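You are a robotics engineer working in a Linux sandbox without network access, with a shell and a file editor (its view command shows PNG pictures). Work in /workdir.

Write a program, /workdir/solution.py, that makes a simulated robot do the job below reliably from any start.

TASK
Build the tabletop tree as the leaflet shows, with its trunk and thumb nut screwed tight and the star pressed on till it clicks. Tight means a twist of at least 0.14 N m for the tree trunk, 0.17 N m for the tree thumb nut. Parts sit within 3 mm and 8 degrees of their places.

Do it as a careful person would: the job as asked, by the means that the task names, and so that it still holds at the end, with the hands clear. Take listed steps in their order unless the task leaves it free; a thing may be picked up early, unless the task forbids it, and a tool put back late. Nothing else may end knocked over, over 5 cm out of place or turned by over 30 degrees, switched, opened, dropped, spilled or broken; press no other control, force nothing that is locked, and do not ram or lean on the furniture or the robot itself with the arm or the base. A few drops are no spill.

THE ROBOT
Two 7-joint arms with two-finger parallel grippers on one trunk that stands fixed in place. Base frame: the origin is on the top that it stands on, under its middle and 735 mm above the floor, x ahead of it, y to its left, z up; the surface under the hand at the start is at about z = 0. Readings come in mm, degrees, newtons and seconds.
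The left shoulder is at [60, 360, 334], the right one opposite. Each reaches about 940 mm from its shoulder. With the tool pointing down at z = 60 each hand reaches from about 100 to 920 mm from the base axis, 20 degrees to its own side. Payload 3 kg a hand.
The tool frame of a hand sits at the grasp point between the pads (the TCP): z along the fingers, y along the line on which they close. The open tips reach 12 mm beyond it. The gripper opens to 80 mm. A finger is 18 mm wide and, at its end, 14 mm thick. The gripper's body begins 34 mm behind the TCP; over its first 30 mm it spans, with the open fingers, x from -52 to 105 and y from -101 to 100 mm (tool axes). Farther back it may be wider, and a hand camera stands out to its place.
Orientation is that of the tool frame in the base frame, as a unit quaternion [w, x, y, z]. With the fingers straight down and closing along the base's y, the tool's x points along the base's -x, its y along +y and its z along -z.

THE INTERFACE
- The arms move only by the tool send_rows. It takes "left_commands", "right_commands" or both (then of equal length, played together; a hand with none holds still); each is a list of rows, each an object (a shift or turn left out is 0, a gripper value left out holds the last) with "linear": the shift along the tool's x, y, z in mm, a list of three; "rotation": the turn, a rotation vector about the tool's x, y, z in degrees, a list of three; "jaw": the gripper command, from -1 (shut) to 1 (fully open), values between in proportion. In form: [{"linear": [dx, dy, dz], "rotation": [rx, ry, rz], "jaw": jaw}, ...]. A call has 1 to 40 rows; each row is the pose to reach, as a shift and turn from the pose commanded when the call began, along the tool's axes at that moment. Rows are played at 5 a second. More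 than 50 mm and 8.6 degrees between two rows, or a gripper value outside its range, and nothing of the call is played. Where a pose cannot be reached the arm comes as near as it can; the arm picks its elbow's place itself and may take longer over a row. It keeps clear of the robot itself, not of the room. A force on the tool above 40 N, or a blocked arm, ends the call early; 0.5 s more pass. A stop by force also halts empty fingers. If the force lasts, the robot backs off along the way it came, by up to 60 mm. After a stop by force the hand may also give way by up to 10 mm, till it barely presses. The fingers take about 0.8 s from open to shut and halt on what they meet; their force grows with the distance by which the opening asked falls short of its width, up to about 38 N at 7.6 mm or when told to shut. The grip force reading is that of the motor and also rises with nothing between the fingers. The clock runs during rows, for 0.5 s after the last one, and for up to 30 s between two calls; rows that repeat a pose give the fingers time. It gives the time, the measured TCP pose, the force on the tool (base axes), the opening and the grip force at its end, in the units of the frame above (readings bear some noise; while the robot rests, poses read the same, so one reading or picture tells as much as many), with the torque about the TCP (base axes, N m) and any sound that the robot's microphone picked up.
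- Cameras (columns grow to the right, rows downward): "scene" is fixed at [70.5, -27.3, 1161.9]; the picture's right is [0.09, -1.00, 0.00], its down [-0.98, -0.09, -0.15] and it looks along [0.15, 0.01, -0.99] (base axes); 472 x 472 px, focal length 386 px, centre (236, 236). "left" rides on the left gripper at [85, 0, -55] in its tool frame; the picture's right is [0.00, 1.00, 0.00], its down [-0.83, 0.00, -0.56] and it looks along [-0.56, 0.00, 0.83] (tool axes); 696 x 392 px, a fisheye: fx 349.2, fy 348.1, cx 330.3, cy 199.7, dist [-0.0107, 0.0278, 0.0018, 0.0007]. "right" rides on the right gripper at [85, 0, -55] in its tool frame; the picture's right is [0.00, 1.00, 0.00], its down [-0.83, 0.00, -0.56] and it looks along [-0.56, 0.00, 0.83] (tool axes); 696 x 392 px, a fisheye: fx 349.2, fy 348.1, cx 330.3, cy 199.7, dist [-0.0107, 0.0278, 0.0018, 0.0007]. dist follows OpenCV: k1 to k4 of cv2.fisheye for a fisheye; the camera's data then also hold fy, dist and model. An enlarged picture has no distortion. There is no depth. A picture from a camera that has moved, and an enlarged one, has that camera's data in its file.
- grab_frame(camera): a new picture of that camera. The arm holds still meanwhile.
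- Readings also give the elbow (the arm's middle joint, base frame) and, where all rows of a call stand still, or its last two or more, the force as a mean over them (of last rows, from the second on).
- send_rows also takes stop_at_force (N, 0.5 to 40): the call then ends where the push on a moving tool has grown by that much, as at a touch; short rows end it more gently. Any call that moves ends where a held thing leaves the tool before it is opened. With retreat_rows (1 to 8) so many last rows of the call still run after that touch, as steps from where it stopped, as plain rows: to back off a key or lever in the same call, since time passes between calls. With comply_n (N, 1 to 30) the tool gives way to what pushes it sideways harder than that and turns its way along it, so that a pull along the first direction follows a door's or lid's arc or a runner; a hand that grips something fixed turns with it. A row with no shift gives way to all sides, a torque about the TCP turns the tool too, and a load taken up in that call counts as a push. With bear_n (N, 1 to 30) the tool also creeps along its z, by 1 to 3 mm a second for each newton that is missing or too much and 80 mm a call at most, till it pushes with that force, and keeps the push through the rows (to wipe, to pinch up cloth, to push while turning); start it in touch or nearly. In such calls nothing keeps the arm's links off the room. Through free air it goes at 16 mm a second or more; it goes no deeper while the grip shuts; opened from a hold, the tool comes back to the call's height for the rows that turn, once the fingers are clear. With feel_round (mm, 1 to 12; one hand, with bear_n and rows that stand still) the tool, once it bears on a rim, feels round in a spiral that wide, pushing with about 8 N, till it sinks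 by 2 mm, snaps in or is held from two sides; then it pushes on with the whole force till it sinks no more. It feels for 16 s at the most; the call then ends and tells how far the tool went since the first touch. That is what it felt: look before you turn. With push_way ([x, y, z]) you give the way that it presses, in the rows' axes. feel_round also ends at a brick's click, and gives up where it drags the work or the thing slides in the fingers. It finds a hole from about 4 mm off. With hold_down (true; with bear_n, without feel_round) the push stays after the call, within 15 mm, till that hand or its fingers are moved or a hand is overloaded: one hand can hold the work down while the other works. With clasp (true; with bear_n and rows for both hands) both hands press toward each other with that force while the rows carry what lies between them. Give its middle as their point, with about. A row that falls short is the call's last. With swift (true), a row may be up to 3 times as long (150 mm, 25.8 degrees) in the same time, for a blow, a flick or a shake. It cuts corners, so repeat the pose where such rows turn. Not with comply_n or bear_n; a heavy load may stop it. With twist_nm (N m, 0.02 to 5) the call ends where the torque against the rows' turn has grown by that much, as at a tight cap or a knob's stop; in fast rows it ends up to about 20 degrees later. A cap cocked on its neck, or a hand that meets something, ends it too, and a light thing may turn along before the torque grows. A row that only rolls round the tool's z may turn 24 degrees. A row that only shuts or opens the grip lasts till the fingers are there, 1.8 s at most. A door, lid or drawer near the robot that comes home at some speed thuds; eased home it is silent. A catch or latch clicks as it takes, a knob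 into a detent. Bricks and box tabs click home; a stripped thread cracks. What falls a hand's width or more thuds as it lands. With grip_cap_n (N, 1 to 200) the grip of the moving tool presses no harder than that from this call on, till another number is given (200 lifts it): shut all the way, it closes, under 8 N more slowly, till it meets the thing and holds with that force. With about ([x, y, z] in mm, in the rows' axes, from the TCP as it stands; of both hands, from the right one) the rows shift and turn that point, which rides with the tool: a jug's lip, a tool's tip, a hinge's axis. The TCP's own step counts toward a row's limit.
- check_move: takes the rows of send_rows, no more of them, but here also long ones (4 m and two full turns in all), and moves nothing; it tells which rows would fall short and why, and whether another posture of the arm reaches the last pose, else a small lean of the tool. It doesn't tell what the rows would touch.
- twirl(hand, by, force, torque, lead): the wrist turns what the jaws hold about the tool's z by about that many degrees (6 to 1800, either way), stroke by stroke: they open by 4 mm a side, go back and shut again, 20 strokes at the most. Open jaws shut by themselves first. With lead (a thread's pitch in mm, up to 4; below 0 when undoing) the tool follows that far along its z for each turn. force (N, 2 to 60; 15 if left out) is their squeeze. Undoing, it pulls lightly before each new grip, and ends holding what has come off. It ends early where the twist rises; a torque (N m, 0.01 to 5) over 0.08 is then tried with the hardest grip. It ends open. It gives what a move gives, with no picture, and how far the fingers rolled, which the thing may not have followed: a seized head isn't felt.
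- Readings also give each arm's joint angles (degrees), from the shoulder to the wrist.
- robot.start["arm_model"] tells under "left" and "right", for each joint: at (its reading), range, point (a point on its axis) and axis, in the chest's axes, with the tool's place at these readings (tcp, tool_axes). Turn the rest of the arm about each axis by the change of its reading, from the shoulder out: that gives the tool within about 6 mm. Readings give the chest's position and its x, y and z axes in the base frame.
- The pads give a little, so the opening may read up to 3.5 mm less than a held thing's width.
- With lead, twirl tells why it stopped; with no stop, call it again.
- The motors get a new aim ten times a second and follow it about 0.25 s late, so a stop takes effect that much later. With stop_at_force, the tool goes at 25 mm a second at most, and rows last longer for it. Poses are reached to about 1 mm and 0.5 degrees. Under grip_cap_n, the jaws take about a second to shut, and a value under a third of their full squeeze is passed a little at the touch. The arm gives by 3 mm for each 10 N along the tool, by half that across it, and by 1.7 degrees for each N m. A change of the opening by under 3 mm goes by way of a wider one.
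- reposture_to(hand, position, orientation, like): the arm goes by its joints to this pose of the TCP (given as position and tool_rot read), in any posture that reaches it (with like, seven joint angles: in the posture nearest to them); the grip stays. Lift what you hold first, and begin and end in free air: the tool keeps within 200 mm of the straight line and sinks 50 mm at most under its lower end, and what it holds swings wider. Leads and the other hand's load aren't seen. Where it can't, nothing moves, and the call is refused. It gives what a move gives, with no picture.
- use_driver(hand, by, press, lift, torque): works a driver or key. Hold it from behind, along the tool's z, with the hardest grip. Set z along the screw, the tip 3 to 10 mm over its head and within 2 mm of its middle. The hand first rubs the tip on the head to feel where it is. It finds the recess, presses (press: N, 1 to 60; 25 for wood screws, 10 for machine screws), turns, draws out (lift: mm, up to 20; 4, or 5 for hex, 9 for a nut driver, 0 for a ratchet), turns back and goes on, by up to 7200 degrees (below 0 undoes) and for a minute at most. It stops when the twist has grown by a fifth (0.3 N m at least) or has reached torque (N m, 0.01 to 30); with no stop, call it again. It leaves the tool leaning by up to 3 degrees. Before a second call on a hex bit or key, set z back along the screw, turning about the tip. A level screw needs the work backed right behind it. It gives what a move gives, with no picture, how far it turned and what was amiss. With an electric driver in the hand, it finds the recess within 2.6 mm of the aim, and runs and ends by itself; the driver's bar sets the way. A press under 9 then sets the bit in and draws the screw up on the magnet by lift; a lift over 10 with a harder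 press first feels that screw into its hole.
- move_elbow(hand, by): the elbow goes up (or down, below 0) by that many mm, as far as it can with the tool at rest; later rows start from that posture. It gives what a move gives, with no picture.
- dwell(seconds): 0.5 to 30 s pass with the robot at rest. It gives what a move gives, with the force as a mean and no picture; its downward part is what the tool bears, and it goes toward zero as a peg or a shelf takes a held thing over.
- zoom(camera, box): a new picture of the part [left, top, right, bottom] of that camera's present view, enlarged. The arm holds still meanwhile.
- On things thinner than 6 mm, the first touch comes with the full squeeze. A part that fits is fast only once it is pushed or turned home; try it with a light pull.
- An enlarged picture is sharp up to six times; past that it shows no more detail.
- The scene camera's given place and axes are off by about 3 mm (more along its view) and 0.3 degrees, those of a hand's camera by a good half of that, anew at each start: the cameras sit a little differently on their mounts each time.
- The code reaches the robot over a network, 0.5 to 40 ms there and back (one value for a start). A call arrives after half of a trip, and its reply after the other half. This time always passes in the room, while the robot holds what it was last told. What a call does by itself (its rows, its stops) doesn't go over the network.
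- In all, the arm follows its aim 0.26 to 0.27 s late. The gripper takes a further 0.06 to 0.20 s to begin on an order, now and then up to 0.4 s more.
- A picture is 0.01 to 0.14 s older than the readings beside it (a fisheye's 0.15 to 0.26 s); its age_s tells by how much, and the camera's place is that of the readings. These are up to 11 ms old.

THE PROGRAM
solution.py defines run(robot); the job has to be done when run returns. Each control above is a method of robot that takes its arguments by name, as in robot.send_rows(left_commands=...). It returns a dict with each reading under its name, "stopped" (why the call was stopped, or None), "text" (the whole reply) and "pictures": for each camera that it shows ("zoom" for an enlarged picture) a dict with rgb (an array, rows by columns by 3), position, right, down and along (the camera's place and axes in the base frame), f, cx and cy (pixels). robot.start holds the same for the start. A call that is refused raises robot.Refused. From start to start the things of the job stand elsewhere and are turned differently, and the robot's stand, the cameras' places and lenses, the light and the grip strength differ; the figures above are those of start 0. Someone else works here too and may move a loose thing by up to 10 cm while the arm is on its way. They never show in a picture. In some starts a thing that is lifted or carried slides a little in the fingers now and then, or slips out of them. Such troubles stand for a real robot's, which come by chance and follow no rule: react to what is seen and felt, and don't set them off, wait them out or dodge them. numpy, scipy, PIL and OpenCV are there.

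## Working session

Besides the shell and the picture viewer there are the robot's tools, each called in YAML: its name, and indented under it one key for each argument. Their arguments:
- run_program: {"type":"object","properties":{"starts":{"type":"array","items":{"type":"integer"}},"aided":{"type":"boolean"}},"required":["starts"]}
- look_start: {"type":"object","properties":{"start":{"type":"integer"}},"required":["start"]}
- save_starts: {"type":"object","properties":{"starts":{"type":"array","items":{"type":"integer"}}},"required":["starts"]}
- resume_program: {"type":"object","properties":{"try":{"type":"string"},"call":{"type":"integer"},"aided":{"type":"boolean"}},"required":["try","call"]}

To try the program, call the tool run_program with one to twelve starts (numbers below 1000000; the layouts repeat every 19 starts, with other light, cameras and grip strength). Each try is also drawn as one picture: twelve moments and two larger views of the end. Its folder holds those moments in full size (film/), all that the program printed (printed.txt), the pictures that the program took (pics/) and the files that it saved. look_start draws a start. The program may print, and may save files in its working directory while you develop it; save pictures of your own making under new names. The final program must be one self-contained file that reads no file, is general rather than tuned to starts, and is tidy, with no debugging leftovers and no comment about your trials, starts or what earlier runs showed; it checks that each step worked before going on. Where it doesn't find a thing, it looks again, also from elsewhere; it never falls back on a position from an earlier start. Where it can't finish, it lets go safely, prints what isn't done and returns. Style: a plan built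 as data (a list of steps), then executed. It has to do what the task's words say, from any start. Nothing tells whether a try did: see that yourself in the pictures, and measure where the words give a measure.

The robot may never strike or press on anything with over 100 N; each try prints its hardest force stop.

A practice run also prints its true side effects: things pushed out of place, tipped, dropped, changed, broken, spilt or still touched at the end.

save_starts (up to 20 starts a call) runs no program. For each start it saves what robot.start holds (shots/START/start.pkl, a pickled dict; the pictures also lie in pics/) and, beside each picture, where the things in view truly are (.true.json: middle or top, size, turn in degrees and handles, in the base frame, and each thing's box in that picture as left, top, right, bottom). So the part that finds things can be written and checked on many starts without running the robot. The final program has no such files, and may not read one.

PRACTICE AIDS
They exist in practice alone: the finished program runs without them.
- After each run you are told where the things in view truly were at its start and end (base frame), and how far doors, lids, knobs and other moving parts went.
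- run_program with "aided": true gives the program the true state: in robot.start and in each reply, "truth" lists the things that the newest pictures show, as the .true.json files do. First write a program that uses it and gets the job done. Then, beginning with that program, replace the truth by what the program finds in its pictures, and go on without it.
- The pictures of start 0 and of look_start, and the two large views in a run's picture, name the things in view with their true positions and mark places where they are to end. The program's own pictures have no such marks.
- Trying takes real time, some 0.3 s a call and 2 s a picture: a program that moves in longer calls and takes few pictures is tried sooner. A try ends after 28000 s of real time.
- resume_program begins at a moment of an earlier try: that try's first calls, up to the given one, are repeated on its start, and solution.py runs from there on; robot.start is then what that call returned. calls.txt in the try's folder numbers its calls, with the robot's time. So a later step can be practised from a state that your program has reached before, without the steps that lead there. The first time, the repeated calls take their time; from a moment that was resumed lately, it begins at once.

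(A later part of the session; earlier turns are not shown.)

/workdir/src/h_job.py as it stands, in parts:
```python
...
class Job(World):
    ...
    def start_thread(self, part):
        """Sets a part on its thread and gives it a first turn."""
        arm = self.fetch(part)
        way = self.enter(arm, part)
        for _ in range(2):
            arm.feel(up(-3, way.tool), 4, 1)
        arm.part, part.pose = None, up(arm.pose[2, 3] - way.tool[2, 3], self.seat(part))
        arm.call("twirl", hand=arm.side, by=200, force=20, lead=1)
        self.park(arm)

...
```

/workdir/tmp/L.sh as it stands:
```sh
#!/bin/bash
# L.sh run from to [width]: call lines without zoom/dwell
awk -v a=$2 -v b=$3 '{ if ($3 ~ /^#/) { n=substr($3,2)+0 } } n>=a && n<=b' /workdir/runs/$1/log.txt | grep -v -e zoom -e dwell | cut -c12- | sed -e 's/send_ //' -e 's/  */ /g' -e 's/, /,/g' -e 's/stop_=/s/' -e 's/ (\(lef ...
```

run_program:
  starts: [2,13,7,0,16,18,17]
  aided: true

```text
start 2: the program ran to its end; ended at 2604 s after 759 calls; force stops 0; side effects: none; picture: runs/019_start2/film.png
truly, at the start (base frame, mm): tree collar middle [540.0, 170.0, 19.0], turned -90.0 degrees; longest dark bough middle [400.0, 305.0, 22.0], turned -90.0 degrees; longest pale bough middle [473.0, -290.0, 22.0], turned -81.0 degrees; wooden bead middle [237.0, -33.0, 16.0], turned 39.0 degrees; long dark bough middle [610.0, 335.0, 22.0], turned -142.0 degrees; long pale bough middle [293.0, -261.0, 22.0], turned -167.0 degrees; wooden bead middle [130.0, 106.0, 7.0], turned -79.0 degrees; short dark bough middle [482.0, 404.0, 22.0], turned 100.0 degrees; short pale bough middle [400.0, -225.0, 22.0], turned -90.0 degrees; wooden bead middle [240.0, 147.0, 16.0], turned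 -95.0 degrees; shortest dark bough middle [292.0, 392.0, 22.0], turned 20.0 degrees; shortest pale bough middle [584.0, -296.0, 22.0], turned 8.0 degrees; tree trunk middle [540.0, -90.0, 108.0], turned -90.0 degrees; tree thumb nut middle [285.0, 195.0, 14.0], turned 150.0 degrees; tree star middle [270.0, -140.0, 45.0], turned -90.0 degrees; leaflet middle [684.0, 40.0, 142.0], turned -90.0 degrees
truly, at the end (base frame, mm): tree collar middle [414.0, 45.0, 45.0], turned -63.0 degrees; longest dark bough middle [414.0, 46.0, 76.0], turned -90.0 degrees; longest pale bough middle [414.0, 46.0, 76.0], turned 0.0 degrees; wooden bead middle [415.0, 46.0, 136.0], turned 13.0 degrees; long dark bough middle [415.0, 45.0, 116.0], turned 90.0 degrees; long pale bough middle [415.0, 45.0, 116.0], turned 180.0 degrees; wooden bead middle [414.0, 46.0, 96.0], turned 20.0 degrees; short dark bough middle [415.0, 46.0, 156.0], turned 91.0 degrees; short pale bough middle [415.0, 46.0, 156.0], turned 0.0 degrees; wooden bead middle [241.0, 147.0, 16.0], turned -95.0 degrees; shortest dark bough middle [293.0, 392.0, 22.0], turned 20.0 degrees; shortest pale bough middle [585.0, -296.0, 22.0], turned 8.0 degrees; tree trunk middle [415.0, 45.0, 134.0], turned -82.0 degrees; tree thumb nut middle [286.0, 195.0, 14.0], turned 150.0 degrees; tree star middle [271.0, -140.0, 45.0], turned -90.0 degrees; round log base middle [415.0, 45.0, 27.0], turned -104.0 degrees
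trunk: it turns without end
long dark bough: the long dark bough is not where it was
short pale bough: the hole was not found
bead: the right hand fell short
bead: the right hand fell short
Not done: bead, shortest dark bough, shortest pale bough, thumb nut, star

start 13: the program ran to its end; ended at 1346 s after 479 calls; force stops 0; side effects: none; picture: runs/019_start13/film.png
truly, at the start (base frame, mm): tree collar middle [540.0, 70.0, 19.0], turned -90.0 degrees; longest dark bough middle [363.0, 276.0, 22.0], turned 179.0 degrees; longest pale bough middle [451.0, -357.0, 22.0], turned -112.0 degrees; wooden bead middle [345.0, 55.0, 16.0], turned -109.0 degrees; long dark bough middle [276.0, 153.0, 22.0], turned 90.0 degrees; long pale bough middle [548.0, -300.0, 22.0], turned -95.0 degrees; wooden bead middle [436.0, 86.0, 16.0], turned 54.0 degrees; short dark bough middle [539.0, 241.0, 22.0], turned 155.0 degrees; short pale bough middle [305.0, -389.0, 22.0], turned -146.0 degrees; wooden bead middle [163.0, -214.0, 7.0], turned 146.0 degrees; shortest dark bough middle [266.0, -70.0, 22.0], turned -34.0 degrees; shortest pale bough middle [370.0, -195.0, 22.0], turned 138.0 degrees; tree trunk middle [540.0, -190.0, 108.0], turned -90.0 degrees; tree thumb nut middle [214.0, 68.0, 14.0], turned 37.0 degrees; tree star middle [270.0, -240.0, 45.0], turned -90.0 degrees; leaflet middle [684.0, -60.0, 142.0], turned -90.0 degrees
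truly, at the end (base frame, mm): tree collar middle [417.0, -54.0, 45.0], turned -54.0 degrees; longest dark bough middle [418.0, -54.0, 76.0], turned -90.0 degrees; longest pale bough middle [418.0, -54.0, 76.0], turned 180.0 degrees; wooden bead middle [345.0, 54.0, 16.0], turned -109.0 degrees; long dark bough middle [418.0, -55.0, 116.0], turned 90.0 degrees; long pale bough middle [418.0, -55.0, 116.0], turned 0.0 degrees; wooden bead middle [418.0, -54.0, 211.0], turned 33.0 degrees; short dark bough middle [539.0, 240.0, 22.0], turned 155.0 degrees; short pale bough middle [306.0, -390.0, 22.0], turned -146.0 degrees; wooden bead middle [418.0, -54.0, 96.0], turned 5.0 degrees; shortest dark bough middle [266.0, -71.0, 22.0], turned -34.0 degrees; shortest pale bough middle [370.0, -196.0, 22.0], turned 138.0 degrees; tree trunk middle [418.0, -54.0, 134.0], turned -76.0 degrees; tree thumb nut middle [214.0, 67.0, 14.0], turned 37.0 degrees; tree star middle [271.0, -241.0, 45.0], turned -90.0 degrees
bead: it is not on the tree
bead: no way to take it
Not done: bead, short dark bough, short pale bough, bead, shortest dark bough, shortest pale bough, thumb nut, star

start 7: the program ran to its end; ended at 800 s after 356 calls; force stops 0; side effects: none; picture: runs/019_start7/film.png
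truly, at the start (base frame, mm): tree collar middle [381.0, 28.0, 19.0], turned 173.0 degrees; longest dark bough middle [577.0, 172.0, 22.0], turned 161.0 degrees; longest pale bough middle [584.0, -443.0, 22.0], turned 92.0 degrees; wooden bead middle [307.0, -77.0, 16.0], turned 40.0 degrees; long dark bough middle [406.0, 242.0, 22.0], turned 52.0 degrees; long pale bough middle [273.0, -400.0, 22.0], turned 176.0 degrees; wooden bead middle [233.0, 133.0, 16.0], turned -123.0 degrees; short dark bough middle [241.0, 71.0, 22.0], turned 179.0 degrees; short pale bough middle [400.0, -375.0, 22.0], turned -90.0 degrees; wooden bead middle [283.0, -174.0, 16.0], turned 120.0 degrees; shortest dark bough middle [391.0, 124.0, 22.0], turned -58.0 degrees; shortest pale bough middle [516.0, -437.0, 22.0], turned 26.0 degrees; tree trunk middle [540.0, -240.0, 108.0], turned -90.0 degrees; tree thumb nut middle [235.0, -338.0, 14.0], turned -98.0 degrees; tree star middle [270.0, -290.0, 45.0], turned -90.0 degrees; leaflet middle [684.0, -110.0, 142.0], turned -90.0 degrees
truly, at the end (base frame, mm): tree collar middle [420.0, -114.0, 45.0], turned 167.0 degrees; longest dark bough middle [420.0, -113.0, 76.0], turned 89.0 degrees; longest pale bough middle [420.0, -113.0, 76.0], turned 179.0 degrees; wooden bead middle [420.0, -114.0, 96.0], turned 16.0 degrees; long dark bough middle [419.0, -113.0, 116.0], turned 94.0 degrees; long pale bough middle [273.0, -400.0, 22.0], turned 176.0 degrees; wooden bead middle [233.0, 133.0, 16.0], turned -123.0 degrees; short dark bough middle [241.0, 71.0, 22.0], turned 179.0 degrees; short pale bough middle [400.0, -375.0, 22.0], turned -90.0 degrees; wooden bead middle [509.0, 69.0, 16.0], turned 178.0 degrees; shortest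 dark bough middle [391.0, 124.0, 22.0], turned -58.0 degrees; shortest pale bough middle [516.0, -437.0, 22.0], turned 26.0 degrees; tree trunk middle [420.0, -113.0, 134.0], turned -69.0 degrees; tree thumb nut middle [235.0, -338.0, 14.0], turned -98.0 degrees; tree star middle [270.0, -290.0, 45.0], turned -90.0 degrees
long dark bough: the left arm was stopped: stopped in row 13 (left hand): the arm was blocked; the commanded pose is now the measured one
long dark bough: it does not sit in its place
Not done: long dark bough, long pale bough, bead, short dark bough, short pale bough, bead, shortest dark bough, shortest pale bough, thumb nut, star

start 0: the program ran to its end; ended at 671 s after 216 calls; force stops 0; side effects: none; picture: runs/019_start0/film.png
truly, at the start (base frame, mm): tree collar middle [557.0, 133.0, 19.0], turned -65.0 degrees; longest dark bough middle [372.0, 149.0, 22.0], turned 86.0 degrees; longest pale bough middle [428.0, -481.0, 22.0], turned -122.0 degrees; wooden bead middle [128.0, 81.0, 7.0], turned -86.0 degrees; long dark bough middle [290.0, 105.0, 22.0], turned -90.0 degrees; long pale bough middle [290.0, -425.0, 22.0], turned -90.0 degrees; wooden bead middle [228.0, 166.0, 16.0], turned -114.0 degrees; short dark bough middle [248.0, -77.0, 22.0], turned 85.0 degrees; short pale bough middle [396.0, -320.0, 22.0], turned -54.0 degrees; wooden bead middle [189.0, -135.0, 16.0], turned 143.0 degrees; shortest dark bough middle [434.0, 9.0, 22.0], turned -179.0 degrees; shortest pale bough middle [216.0, -429.0, 22.0], turned 77.0 degrees; tree trunk middle [490.0, -290.0, 108.0], turned -90.0 degrees; tree thumb nut middle [188.0, 79.0, 14.0], turned 27.0 degrees; tree star middle [220.0, -340.0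, 45.0], turned -90.0 degrees; leaflet middle [634.0, -160.0, 142.0], turned -90.0 degrees
truly, at the end (base frame, mm): tree collar middle [372.0, -154.0, 45.0], turned -75.0 degrees; longest dark bough middle [372.0, -154.0, 76.0], turned 90.0 degrees; longest pale bough middle [372.0, -154.0, 76.0], turned 0.0 degrees; wooden bead middle [128.0, 81.0, 7.0], turned -86.0 degrees; long dark bough middle [290.0, 105.0, 22.0], turned -90.0 degrees; long pale bough middle [290.0, -425.0, 22.0], turned -90.0 degrees; wooden bead middle [228.0, 166.0, 16.0], turned -114.0 degrees; short dark bough middle [248.0, -77.0, 22.0], turned 85.0 degrees; short pale bough middle [396.0, -320.0, 22.0], turned -54.0 degrees; wooden bead middle [189.0, -135.0, 16.0], turned 143.0 degrees; shortest dark bough middle [434.0, 9.0, 22.0], turned -179.0 degrees; shortest pale bough middle [216.0, -429.0, 22.0], turned 77.0 degrees; tree trunk middle [372.0, -154.0, 134.0], turned -106.0 degrees; tree thumb nut middle [188.0, 79.0, 14.0], turned 27.0 degrees; tree star middle [220.0, -340.0, 45.0], turned -90.0 degrees
bead: the left arm was stopped: stopped in row 2 (left hand): the arm was blocked; the commanded pose is now the measured one
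bead: the left arm was stopped: stopped in row 6 (left hand): the arm was blocked (forearm on something outside); the commanded pose is now the measured one
Not done: bead, long dark bough, long pale bough, bead, short dark bough, short pale bough, bead, shortest dark bough, shortest pale bough, thumb nut, star

start 16: the program ran to its end; ended at 388 s after 131 calls; force stops 1, the hardest at 40 N; side effects: tree star is still touched; picture: runs/019_start16/film.png
truly, at the start (base frame, mm): tree collar middle [490.0, 69.0, 19.0], turned -46.0 degrees; longest dark bough middle [409.0, 135.0, 22.0], turned -100.0 degrees; longest pale bough middle [419.0, -470.0, 22.0], turned 93.0 degrees; wooden bead middle [295.0, 167.0, 16.0], turned -12.0 degrees; long dark bough middle [357.0, 59.0, 22.0], turned -97.0 degrees; long pale bough middle [394.0, -310.0, 22.0], turned 28.0 degrees; wooden bead middle [214.0, -199.0, 16.0], turned -87.0 degrees; short dark bough middle [592.0, 185.0, 22.0], turned 23.0 degrees; short pale bough middle [312.0, -469.0, 22.0], turned -90.0 degrees; wooden bead middle [261.0, 102.0, 16.0], turned -124.0 degrees; shortest dark bough middle [486.0, 159.0, 22.0], turned 57.0 degrees; shortest pale bough middle [500.0, -397.0, 22.0], turned -99.0 degrees; tree trunk middle [540.0, -240.0, 108.0], turned -90.0 degrees; tree thumb nut middle [155.0, -215.0, 5.0], turned -63.0 degrees; tree star middle [270.0, -290.0, 45.0], turned -90.0 degrees; leaflet middle [684.0, -110.0, 142.0], turned -90.0 degrees
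truly, at the end (base frame, mm): tree collar middle [490.0, 69.0, 19.0], turned -46.0 degrees; longest dark bough middle [409.0, 135.0, 22.0], turned -100.0 degrees; longest pale bough middle [419.0, -470.0, 22.0], turned 93.0 degrees; wooden bead middle [295.0, 167.0, 16.0], turned -12.0 degrees; long dark bough middle [357.0, 59.0, 22.0], turned -97.0 degrees; long pale bough middle [394.0, -310.0, 22.0], turned 28.0 degrees; wooden bead middle [214.0, -199.0, 16.0], turned -87.0 degrees; short dark bough middle [592.0, 185.0, 22.0], turned 23.0 degrees; short pale bough middle [312.0, -469.0, 22.0], turned -90.0 degrees; wooden bead middle [261.0, 102.0, 16.0], turned -124.0 degrees; shortest dark bough middle [486.0, 159.0, 22.0], turned 57.0 degrees; shortest pale bough middle [500.0, -397.0, 22.0], turned -99.0 degrees; tree trunk middle [328.0, 400.0, 580.0], turned -2.0 degrees; tree thumb nut middle [155.0, -215.0, 5.0], turned -63.0 degrees; tree star middle [328.0, 400.0, 696.0], turned 0.0 degrees; round log base middle [327.0, 400.0, 473.0], turned -24.0 degrees
thumb nut: no room for the hand
star: the left hand fell short

start 18: the program ran to its end; ended at 1025 s after 112 calls; force stops 1, the hardest at 60 N; side effects: none; picture: runs/019_start18/film.png
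truly, at the start (base frame, mm): tree collar middle [438.0, -16.0, 19.0], turned 12.0 degrees; longest dark bough middle [350.0, 105.0, 22.0], turned -90.0 degrees; longest pale bough middle [410.0, -425.0, 22.0], turned -90.0 degrees; wooden bead middle [122.0, 17.0, 7.0], turned 133.0 degrees; long dark bough middle [224.0, 133.0, 22.0], turned 155.0 degrees; long pale bough middle [533.0, -439.0, 22.0], turned 178.0 degrees; wooden bead middle [97.0, -114.0, 7.0], turned 109.0 degrees; short dark bough middle [479.0, 190.0, 22.0], turned 97.0 degrees; short pale bough middle [319.0, -456.0, 22.0], turned -179.0 degrees; wooden bead middle [304.0, -301.0, 16.0], turned 173.0 degrees; shortest dark bough middle [178.0, -132.0, 22.0], turned 171.0 degrees; shortest pale bough middle [521.0, -484.0, 22.0], turned 5.0 degrees; tree trunk middle [490.0, -290.0, 108.0], turned -90.0 degrees; tree thumb nut middle [247.0, 36.0, 14.0], turned 115.0 degrees; tree star middle [220.0, -340.0, 45.0], turned -90.0 degrees; leaflet middle [634.0, -160.0, 142.0], turned -90.0 degrees
truly, at the end (base frame, mm): tree collar middle [438.0, -16.0, 19.0], turned 12.0 degrees; longest dark bough middle [350.0, 105.0, 22.0], turned -90.0 degrees; longest pale bough middle [410.0, -425.0, 22.0], turned -90.0 degrees; wooden bead middle [122.0, 17.0, 7.0], turned 133.0 degrees; long dark bough middle [224.0, 133.0, 22.0], turned 155.0 degrees; long pale bough middle [533.0, -439.0, 22.0], turned 178.0 degrees; wooden bead middle [97.0, -114.0, 7.0], turned 109.0 degrees; short dark bough middle [479.0, 190.0, 22.0], turned 97.0 degrees; short pale bough middle [319.0, -456.0, 22.0], turned -179.0 degrees; wooden bead middle [304.0, -301.0, 16.0], turned 173.0 degrees; shortest dark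 bough middle [178.0, -132.0, 22.0], turned 171.0 degrees; shortest pale bough middle [521.0, -484.0, 22.0], turned 5.0 degrees; tree trunk middle [371.0, -155.0, 134.0], turned -65.0 degrees; tree thumb nut middle [247.0, 36.0, 14.0], turned 115.0 degrees; tree star middle [220.0, -340.0, 45.0], turned -90.0 degrees; round log base middle [371.0, -155.0, 27.0], turned -96.0 degrees
trunk: it turns without end
trunk: the left hand fell short
star: the left hand fell short

start 17: the program ran to its end; ended at 287 s after 101 calls; force stops 0; side effects: none; picture: runs/019_start17/film.png
truly, at the start (base frame, mm): tree collar middle [490.0, 20.0, 19.0], turned -90.0 degrees; longest dark bough middle [322.0, 254.0, 22.0], turned -1.0 degrees; longest pale bough middle [410.0, -375.0, 22.0], turned -90.0 degrees; wooden bead middle [162.0, -100.0, 16.0], turned 124.0 degrees; long dark bough middle [566.0, 173.0, 22.0], turned -18.0 degrees; long pale bough middle [345.0, -341.0, 22.0], turned 102.0 degrees; wooden bead middle [413.0, 73.0, 16.0], turned -34.0 degrees; short dark bough middle [318.0, 164.0, 22.0], turned 112.0 degrees; short pale bough middle [230.0, -419.0, 22.0], turned 59.0 degrees; wooden bead middle [210.0, 65.0, 16.0], turned -2.0 degrees; shortest dark bough middle [139.0, 63.0, 10.0], turned -78.0 degrees; shortest pale bough middle [491.0, -393.0, 22.0], turned 76.0 degrees; tree trunk middle [490.0, -240.0, 108.0], turned -90.0 degrees; tree thumb nut middle [295.0, -266.0, 14.0], turned -95.0 degrees; tree star middle [220.0, -290.0, 45.0], turned -90.0 degrees; leaflet middle [634.0, -110.0, 142.0], turned -90.0 degrees
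truly, at the end (base frame, mm): tree collar middle [490.0, 20.0, 19.0], turned -90.0 degrees; longest dark bough middle [322.0, 254.0, 22.0], turned -1.0 degrees; longest pale bough middle [410.0, -375.0, 22.0], turned -90.0 degrees; wooden bead middle [162.0, -100.0, 16.0], turned 124.0 degrees; long dark bough middle [566.0, 173.0, 22.0], turned -18.0 degrees; long pale bough middle [345.0, -341.0, 22.0], turned 102.0 degrees; wooden bead middle [413.0, 73.0, 16.0], turned -34.0 degrees; short dark bough middle [318.0, 164.0, 22.0], turned 112.0 degrees; short pale bough middle [230.0, -419.0, 22.0], turned 59.0 degrees; wooden bead middle [210.0, 65.0, 16.0], turned -2.0 degrees; shortest dark bough middle [139.0, 63.0, 10.0], turned -78.0 degrees; shortest pale bough middle [491.0, -393.0, 22.0], turned 76.0 degrees; tree trunk middle [370.0, -110.0, 134.0], turned -73.0 degrees; tree thumb nut middle [295.0, -266.0, 14.0], turned -95.0 degrees; tree star middle [220.0, -290.0, 45.0], turned -90.0 degrees
shortest dark bough: no way to take it
```

```bash
cd /workdir; for s in 2 13 7 0 16 18 17; do echo == $s $(tail -1 runs/019_start$s/log.txt); grep -e twirl -e '^.\{11\}twist' runs/019_start$s/log.txt | awk 'NR<=5 || /stopped|twist/' | cut -c6- | sed -e 's/n0 by=//' -e 's/force=20//' -e 's/lead=1//' -e 's/q\[.*\] fingers//' -e 's/  */ /g' -e 's/ F\[[^]]*\]//' -e 's/twist \[cpu 0.0\]//'| cut -c1-170 | awk '{ if (NF==2) printf "%s ",$2; else print }'; echo; done
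```

```text
== 2 5537 2604 END cpu 231 rss 323
 99 #49 twirl r 200 p[419.2, 42.2, 221.5] Tz0.00 gap12.0 rolled: 200.0 | strokes: 3
 193 #65 twirl l 1800 torqu=0.2 p[419.6, 44.5, 222.9] Tz0.00 gap12.3 rolled: 1040.0 | strokes: 7
 261 #66 twirl l 1800 torqu=0.2 p[418.8, 44.2, 221.7] Tz0.00 gap12.2 rolled: 1070.0 | strokes: 7
 330 #67 twirl l 1800 torqu=0.2 p[423.4, 44.1, 221.1] Tz-0.01 gap12.3 rolled: 1080.0 | strokes: 7
 398 #68 twirl l 1800 torqu=0.2 p[418.8, 44.6, 222.4] Tz-0.01 gap12.3 rolled: 1080.0 | strokes: 7
 1521 #120 twirl r 1800 torqu=0.2 p[411.1, 48.6, 228.6] Tz-0.03 gap11.6 rolled: 150.0 | strokes: 5 | stopped: it turns too hard, or the strokes slip, at about 0.14 N m
0.062 0.088 0.142 0.089 0.138 0.077 0.101 0.109 0.114 0.102 0.062 0.138 0.120 0.174 0.221 
== 13 2554 1346 END cpu 217 rss 318
 97 #49 twirl r 200 p[417.3, -59.0, 221.4] Tz-0.01 gap12.1 rolled: 200.0 | strokes: 3
 190 #65 twirl l 1800 torqu=0.2 p[415.3, -55.5, 222.4] Tz-0.02 gap12.4 rolled: 1050.0 | strokes: 7
 259 #66 twirl l 1800 torqu=0.2 p[412.7, -54.3, 225.7] Tz-0.03 gap12.3 rolled: 1080.0 | strokes: 7
 328 #67 twirl l 1800 torqu=0.2 p[413.1, -56.0, 226.8] Tz-0.02 gap12.0 rolled: 1080.0 | strokes: 7
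 395 #68 twirl l 1800 torqu=0.2 p[413.9, -55.6, 227.4] Tz-0.01 gap11.7 rolled: 465.0 | strokes: 9
 615 #72 twirl l 1800 torqu=0.2 p[413.4, -55.5, 234.4] Tz0.02 gap11.6 rolled: 94.0 | strokes: 3 | stopped: it turns too hard, or the strokes slip, at about 0.16 N m
0.090 0.120 0.140 0.147 0.164 0.137 0.129 0.133 0.144 0.146 0.143 0.178 0.162 0.038 0.033 0.146 0.403 
== 7 1507 800 END cpu 111 rss 316
 127 #66 twirl r 200 p[419.6, -110.8, 221.4] Tz0.06 gap12.2 rolled: 200.0 | strokes: 3
 221 #82 twirl l 1800 torqu=0.2 p[419.3, -108.7, 223.8] Tz0.01 gap11.5 rolled: 1090.0 | strokes: 7
 290 #83 twirl l 1800 torqu=0.2 p[419.2, -109.0, 226.3] Tz-0.03 gap12.1 rolled: 1070.0 | strokes: 7
 344 #84 twirl l 1800 torqu=0.2 p[419.7, -110.7, 226.9] Tz0.00 gap11.8 rolled: 373.0 | strokes: 7 | stopped: it turns too hard, or the strokes slip, at about 0.12 N m
0.161 0.225 
== 0 1330 672 END cpu 83 rss 310
 94 #49 twirl r 200 p[371.1, -156.6, 222.2] Tz0.00 gap12.2 rolled: 200.0 | strokes: 3
 187 #65 twirl l 1800 torqu=0.2 p[371.9, -153.0, 222.6] Tz-0.01 gap12.2 rolled: 1080.0 | strokes: 7
 256 #66 twirl l 1800 torqu=0.2 p[370.4, -151.0, 225.8] Tz-0.01 gap12.3 rolled: 1080.0 | strokes: 7
 335 #67 twirl l 1800 torqu=0.2 p[370.6, -152.7, 226.7] Tz0.03 gap11.8 rolled: 626.0 | strokes: 9
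 392 #68 twirl l 1800 torqu=0.2 p[370.1, -152.4, 228.4] Tz0.03 gap11.8 rolled: 695.0 | strokes: 7 | stopped: it turns too hard, or the strokes slip, at about 0.16 N m
0.133 0.247 
== 16 850 388 END cpu 56 rss 311
 94 #49 twirl r 200 p[418.3, -107.3, 222.4] Tz-0.01 gap12.0 rolled: 200.0 | strokes: 3
 186 #65 twirl l 1800 torqu=0.2 p[421.9, -103.5, 220.4] Tz0.01 gap12.2 rolled: 1080.0 | strokes: 7
 264 #66 twirl l 1800 torqu=0.2 p[422.1, -103.5, 222.2] Tz0.03 gap12.0 rolled: 817.0 | strokes: 9 | stopped: it turns too hard, or the strokes slip, at about 0.15 N m
0.202 
== 18 2057 1025 END cpu 54 rss 311
 95 #49 twirl r 200 p[370.3, -158.8, 220.9] Tz0.05 gap12.0 rolled: 200.0 | strokes: 3
 188 #65 twirl l 1800 torqu=0.2 p[370.5, -156.8, 219.3] Tz-0.01 gap12.3 rolled: 1080.0 | strokes: 7
 257 #66 twirl l 1800 torqu=0.2 p[368.8, -157.2, 220.6] Tz0.06 gap12.3 rolled: 1080.0 | strokes: 7
 317 #67 twirl l 1800 torqu=0.2 p[369.2, -158.3, 222.9] Tz0.02 gap12.3 rolled: 890.0 | strokes: 6
 387 #68 twirl l 1800 torqu=0.2 p[373.1, -159.1, 226.0] Tz-0.02 gap12.3 rolled: 1080.0 | strokes: 7

== 17 597 287 END cpu 60 rss 324
 113 #61 twirl r 200 p[369.4, -108.9, 221.2] Tz-0.01 gap12.3 rolled: 200.0 | strokes: 3
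 216 #77 twirl l 1800 torqu=0.2 p[368.7, -107.5, 222.2] Tz-0.01 gap11.8 rolled: 990.0 | strokes: 8 | stopped: it turns too hard, or the strokes slip, at about 0.14 N m
0.221 
```

```bash
cd /workdir && tmp/L.sh 019_start18 45 64 170; echo ...; tmp/L.sh 019_start18 76 112 200 | grep -v look_for | cut -c1-200
```

```text
 #45 r n2 p[370.9,-157.8,231.6] F[0.7,0.6,-1.1] Tz0.01 gap5.1 j-46 
 #46 r n10 s3.5 p[370.7,-159.2,225.1] F[-0.3,-0.2,-1.3] Tz-0.01 gap5.1 j-46 
enter [cpu 3.6] right c0.0 hold[ 0.4 -0. 183.2 0.1 0.2 0. ] w6 at[ 370. -159. 35.3] short0 peck [0. 0. 0.]
 #47 r n8 s4 p[370.3,-158.7,222.0] F[-1.4,-1.3,-0.4] Tz-0.02 gap5.1 j-46 ST 5: FORCE
 #48 r n7 s4 p[370.1,-158.7,221.9] F[-0.9,-1.2,0.1] Tz-0.01 gap5.1 j-46 ST 3: FORCE
 #49 twirl r n0 by=200 force=20 lead=1 p[370.3,-158.8,220.9] F[-0.6,-0.2,0.6] Tz0.05 gap12.0 j-27 fingers rolled: 200.0 | strokes: 3
 #50 r n2 p[369.6,-158.1,262.4] F[-0.1,0.3,-0.5] Tz-0.02 gap12.0 j-27 
 #51 r n7 p[369.3,-159.4,398.5] F[0.0,-0.2,0.4] Tz0.01 gap12.0 j-27 
 #52 repos r n0 p[329.7,-400.3,700.3] F[0.0,-0.6,0.2] Tz0.01 gap12.0 j-4 
 #53 r n18 p[418.0,-210.3,73.6] F[0.3,0.0,-0.9] Tz0.02 gap0.2 j21 
 #54 r n17 s3 p[418.9,-208.4,49.5] F[0.2,0.0,0.5] Tz0.00 gap0.2 j20 ST 14: FORCE
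 #55 r n8 bear_=18 p[421.5,-208.2,49.6] F[0.5,0.0,20.1] Tz0.00 gap0.2 j20 
 #56 l n21 p[371.8,-159.6,342.1] F[-1.2,0.6,-0.1] Tz0.01 gap20.0 j-42 
 #57 l n3 p[407.3,-167.9,290.3] F[-0.1,0.4,-0.2] Tz-0.02 gap20.0 j-43 left hand out of reach,approached as far as the arm can: row 2 (row 2: the arm would meet the other 
 #60 l n3 p[330.8,-147.0,287.4] F[0.0,-0.3,0.0] Tz-0.01 gap20.0 j-40 
sight_tip [cpu 2.3] base [ 370.9 -158.3 21.8] y0.0 no truth agr [0.65,0.36] trunk err [ 0.9 0.7 -2.7] yaw -78.0 tilt 0.0/0
 #63 l n3 p[371.6,-159.4,255.3] F[0.0,0.2,1.0] Tz0.01 gap20.0 j-40 
 #64 l n12 s3 p[370.8,-159.9,220.9] F[-0.6,-0.3,0.2] Tz0.00 gap20.0 j-39 
...
 #76 twirl l n0 by=1800 force=20 torqu=0.2 lead=1 p[370.6,-154.4,242.5] F[0.7,-0.2,-0.8] Tz-0.05 gap10.6 j-208 fingers rolled: 970.0 | strokes: 7
 #77 l n2 p[370.9,-154.2,281.2] F[-0.7,-0.3,0.1] Tz0.02 gap10.6 j-209 
 #78 l n19 p[370.4,-155.0,331.8] F[0.3,-0.1,-0.1] Tz0.00 gap10.6 j-69 
 #79 l n19 p[371.2,-154.4,380.2] F[0.1,0.1,-0.9] Tz-0.01 gap10.6 j69 
 #80 l n9 p[370.5,-154.5,400.8] F[0.2,0.1,0.1] Tz-0.01 gap10.6 j104 
 #81 move_ l n0 by=60.2434188531073 p[371.5,-154.4,400.9] F[1.4,0.1,-1.0] Tz-0.01 gap10.6 j117 
 #82 repos l n0 p[329.9,400.3,699.5] F[0.0,-1.0,-0.4] Tz0.02 gap10.6 j-4 
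 #83 r n2 p[418.0,-207.5,81.3] F[0.1,-0.4,0.6] Tz0.01 gap0.2 j22 
 #84 r n11 p[418.2,-209.1,402.9] F[-0.1,-0.7,-1.2] Tz-0.01 gap0.2 j44 
 #85 repos r n0 p[330.1,-399.9,699.7] F[-0.2,-1.0,0.0] Tz0.00 gap0.2 j-5 
PRINT trunk: it turns without end
 #86 l n10 p[542.4,228.8,436.4] F[-0.6,1.0,-0.5] Tz0.02 gap80.0 j13 
 #90 l n7 p[304.9,229.1,434.4] F[0.1,0.3,-0.4] Tz0.05 gap80.0 j16 
 #94 repos l n0 p[330.1,400.1,700.5] F[0.2,1.1,0.4] Tz0.00 gap80.0 j-5 
 #95 r n10 p[546.2,-231.0,432.9] F[-0.1,-0.2,-0.3] Tz0.03 gap79.5 j14 
 #99 r n7 p[305.2,-231.2,437.2] F[0.1,0.2,-1.0] Tz0.00 gap79.5 j15 
find_on_rod [cpu 0.5] True trunk [ 372.4 -155.4 133.6] y0.0 err [ 1.4 -0.4 -0.4] yaw 65.0 tilt 0.1/0 miss [ 1.6 -0.2 0.3 -0.1 -0.1 0. ] like [0.79,0.79]
 #103 r n16 p[417.0,-198.0,74.0] F[1.1,0.4,-0.3] Tz0.01 gap0.3 j21 
 #104 r n18 s3 p[414.8,-199.8,49.7] F[-0.5,0.0,0.7] Tz0.06 gap0.3 j19 ST 16: FORCE
 #105 r n8 bear_=18 p[416.7,-200.1,49.4] F[-0.1,-0.6,17.2] Tz0.01 gap0.3 j19 
 #106 l n20 p[372.5,-155.7,336.7] F[0.7,0.4,0.9] Tz0.00 gap20.3 j-43 
 #107 l n3 p[398.6,-162.1,301.7] F[0.0,0.1,-0.8] Tz-0.02 gap20.3 j-43 left hand out of reach,approached as far as the arm can: row 2 (row 2: the arm would meet the other arm; short by 22.0 mm and 0.0 
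sight_tip TROUBLE the left hand fell short
 #108 l n2 p[397.2,-161.2,341.9] F[0.2,-0.3,-0.6] Tz-0.05 gap20.3 j-44 
PRINT trunk: the left hand fell short
carry_out [cpu 46.9] False
STEP 1 star (after call 108)
improve [cpu 0.3] star: take right c7.1 hold[ -0. -3.8 36.2 -46.7 46.7 80.9] w57 at[ 219. -341.7 17.1] short0 / put None
 #109 l n2 p[397.0,-161.7,382.1] F[-0.5,0.1,1.3] Tz-0.03 gap20.3 j-44 
take TROUBLE the left hand fell short
PRINT star: the left hand fell short
carry_out [cpu 2.7] False
 #110 l n2 p[399.2,-161.4,420.9] F[-0.7,-0.7,0.5] Tz-0.04 gap20.3 j-45 
 #111 r n2 p[413.5,-200.0,82.8] F[0.7,-0.4,0.2] Tz0.04 gap0.3 j21 
 #112 r n11 p[411.4,-203.3,362.7] F[-0.7,-0.6,-6.5] Tz-0.03 gap0.3 j60 stops so far: 1,the hardest at 60 N | ST 11: the force on the tool passed its limit at 60 N (the readings are from after the stop
END cpu 54 rss 311
```

```bash
cd /workdir && ls && wc -l src/*.py && cat src/f_arm.py
```

```text
__pycache__
build.py
dev.py
devlog.py
mont.py
pics
runs
shots
solution.py
src
start0
tmp
tv.py
tw.py
   82 src/a_geometry.py
  176 src/b_shapes.py
  247 src/c_vision.py
  226 src/d_scene.py
  315 src/e_plan.py
  165 src/f_arm.py
  193 src/g_world.py
  404 src/h_job.py
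 1808 total
# ---------------------------------------------------------------- an arm


class Trouble(Exception):
    """Something went wrong that another attempt may mend."""


def up(height, pose):
    return shift(z=height) @ pose


def straight(start, goal, step=ROW_SHIFT):
    """Poses a row apart on the straight way to the goal."""
    change, count = untwist(inv(start) @ goal), max(1, int(np.ceil(rows_between(start, goal, step) - 0.01)))
    return [start @ twist(change * (i + 1) / count) for i in range(count)]


class Arm:
    """One arm with its hand, its camera, and the part that it holds."""

    def __init__(self, robot, side):
        self.robot, self.side, self.reading = robot, side, robot.start
        self.reach = Reach(robot.start["arm_model"][side], robot.start["chest position"])
        self.camera = Camera(robot.start["pictures"][side], self.pose)
        self.aim, self.doubt = self.pose, 1.0  # the commanded pose, as far as it is known
        self.part = self.hold = None
        self.still = False

    def read(self, name):
        return np.array(self.reading[f"{self.side}_{name}"], float)

    @property
    def pose(self):
        return make_pose(Rotation.from_quat(np.roll(self.read("tool_rot"), -1)).as_matrix(), self.read("position"))

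    def riders(self, tool):
        """The fingers, and the part in them if there is one, at a pose of the tool."""
        riders = [Thing(fingers(round(float(self.read("finger_gap")))), tool)]
        return riders + [Thing(self.part.shape, tool @ inv(self.hold.tool))] if self.part else riders

    def call(self, control, goal=None, **options):
        """Uses a control of the robot and tells why it was stopped, if it was."""
        try:
            self.reading = getattr(self.robot, control)(**options)
        except self.robot.Refused as refusal:
            raise Trouble(f"{control} was refused: {refusal}")
        self.still = control == "dwell"
        if goal is not None and not self.reading["stopped"]:
            self.aim, self.doubt = goal, self.doubt + 0.02 + rows_between(self.aim, goal, 150) ** 2 / 4
        elif not self.still:
            self.aim, self.doubt = self.pose, 0.25
        if self.part and self.read("finger_gap") < max(self.hold.width - 6, self.hold.width / 3):
            name, self.part = self.part.name, None
            raise Trouble(f"the {name} has left the fingers")
        return self.reading["stopped"]

    def rows(self, poses, opening=None):
        jaw = {} if opening is None else {"jaw": float(np.clip(opening / 40 - 1, -1, 1))}
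        steps = (untwist(inv(self.aim) @ pose).tolist() for pose in poses)
        return {f"{self.side}_commands": [{"linear": step[:3], "rotation": step[3:], **jaw} for step in steps]}

    def play(self, poses, opening=None, step=ROW_SHIFT, **options):
        """Moves through poses on straight lines, and tells whether something stopped it."""
        poses = [pose for ends in zip([self.aim, *poses], poses) for pose in straight(*ends, step)]
        while True:
            far = [i for i, pose in enumerate(poses) if norm(untwist(inv(self.aim) @ pose)[3:]) > 150]
            count = min(40, len(poses), *far)
            if self.call("send_rows", poses[count - 1], **self.rows(poses[:count], opening), **options):
                return True
            if rows_between(self.pose, poses[count - 1], 12) > 1:
                raise Trouble(f"the {self.side} hand fell short")
            if count == len(poses):
                return False
            poses = straight(self.aim, poses[count], step) + poses[count + 1:]

    def move(self, *poses, opening=None):
        """Moves through free air and comes to rest, where the measured pose corrects the commanded one."""
        if self.play([*poses, poses[-1]], opening):
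            raise Trouble(f"the {self.side} arm was stopped: {self.reading['stopped']}")
        if norm(self.read("wrist_force")) < 2.5:
            miss = untwist(inv(self.aim) @ self.pose)
            gain = 1 if norm(miss[:3]) > 2.5 else self.doubt / (self.doubt + 0.25)
            self.aim, self.doubt = self.aim @ twist(gain * miss), 0.25 * gain

    def feel(self, goal, force, step):
        """Moves in short rows till the goal or a touch, and tells whether there was one."""
        way = unit(origin(goal) - origin(self.aim))
        touched = self.play([goal], step=step, stop_at_force=force)
        if touched and "row's line" in self.reading["text"]:
            self.aim = shift(*way * (way @ (origin(self.pose) - origin(goal)))) @ goal
        return touched

    def bear(self, poses, force, **options):
        """Moves through poses while pressing down, and keeps pressing. Tells whether something stopped it."""
        stopped = self.play(poses, bear_n=force, hold_down=True, push_way=(-self.aim[2, :3]).tolist(), **options)
        self.doubt = 9
        return stopped

    def unwind(self, pose):
        """Goes by the joints to a high pose, with the elbow straight up."""
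        self.call("reposture_to", hand=self.side, position=origin(pose).tolist(), like=[0, -35, 0, 95, 0, 120, 0],
                  orientation=np.roll(Rotation.from_matrix(pose[:3, :3]).as_quat(), 1).tolist())

    def travel(self, goal, space=None, opening=None):
        """Goes up, round the shoulders and over what stands in the way, and down to the goal."""
        roll = self.read("joint angles")[6] * self.reach.side
        legs, path = [self.reach.route(self.aim, roll, goal)], [self.aim]
        if rows_between(self.aim, goal) > 3:
            start, end = self.reach.wide([self.aim, goal])
            legs = [np.array([self.aim, *straight(self.aim, start)]), self.reach.wide(self.reach.route(start, roll, end)),
                    np.array([end, *straight(end, goal)])]
        for leg in legs:
            if rows_between(leg[0], leg[-1]) > 0.01:
                lifts = space.headroom(self, leg) if space else np.zeros(len(leg))
                leg[:, 2, 3] = np.maximum(leg[:, 2, 3], (leg[:, 2, 3] + lifts)[lifts > 1].max(initial=0))
                path += [leg[0]] * 2 * bool(abs(leg[0, 2, 3] - path[-1][2, 3]) > 1) + list(leg[1:])
        self.move(*path[1:], *[path[-1], goal] * bool(rows_between(path[-1], goal) > 0.02 or len(path) < 2), opening=opening)
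        sag = self.reach.solve(goal[None])[2][0, -1, 2] - self.read("elbow")[2]
        if sag > 50:
            self.call("move_elbow", hand=self.side, by=float(sag))

    def jaws(self, opening):
        self.call("send_rows", self.aim, **self.rows([self.aim], opening))

    def grip(self, width):
        """Shuts the fingers on something that is expected to be so wide."""
        self.jaws(0)
        if not max(width - 4.5, width / 2) < self.read("finger_gap") < width + 2:
            raise Trouble(f"the fingers shut to {self.read('finger_gap')} mm, not on {width:.0f} mm")

    def let_go(self, margin=10):
        self.part = None
        self.jaws(self.read("finger_gap") + margin)

    def zoom(self, box):
        if not self.still:
            self.call("dwell", seconds=0.5)
        view = View(self.robot.zoom(camera=self.side, box=[int(v) for v in box])["pictures"]["zoom"], self.camera)
        view.screens = self.riders(view.tool)
        return view

    def look(self, thing, margin):
        """An enlarged picture of a thing and the margin around it."""
        points = apply(thing.pose, thing.shape.corners)[:, None] + grid(1, 1, 0, step=1) * margin
        pixels = self.camera.pixels(apply(inv(Eye(self.camera, self.pose, ()).pose), points.reshape(-1, 3)))
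        low, high = pixels.min(0).clip(0, self.camera.size), pixels.max(0).clip(0, self.camera.size)
        half = np.clip((high - low).max() / 2, 50, self.camera.size.min() / 2)
        middle = ((low + high) / 2).clip(half, self.camera.size - half)
        return self.zoom([*(middle - half), *(middle + half)])

    def calibrate(self):
        """Finds how the camera really sits on the hand, from the open fingers. Tells whether it could."""
        self.camera.fix = np.eye(4)
        views = [self.zoom(box) for box in ((110, 262, 240, 392), (430, 262, 560, 392))]
        for view in views:
            view.screens = []
        eye, tool = views[0].pose, views[0].tool
        rough = search(OPEN_PADS, [tool], views, grid(8, 8, 6, step=0.8) @ eye[:3, :3].T)[0][1]
        start = inv(eye) @ tool @ inv(rough) @ eye
        step = adjust(OPEN_PADS, views, lambda x, view: eye @ inv(start @ twist(x)) @ inv(eye) @ tool,
                      (2, 2, 2, 0.1, 0.1, 0.3), (2, 1.5, 1, 0.6, 0.4, 0.3))
        self.camera.fix = start @ twist(step)
        return agreement(OPEN_PADS, tool, views) > 0.65
```

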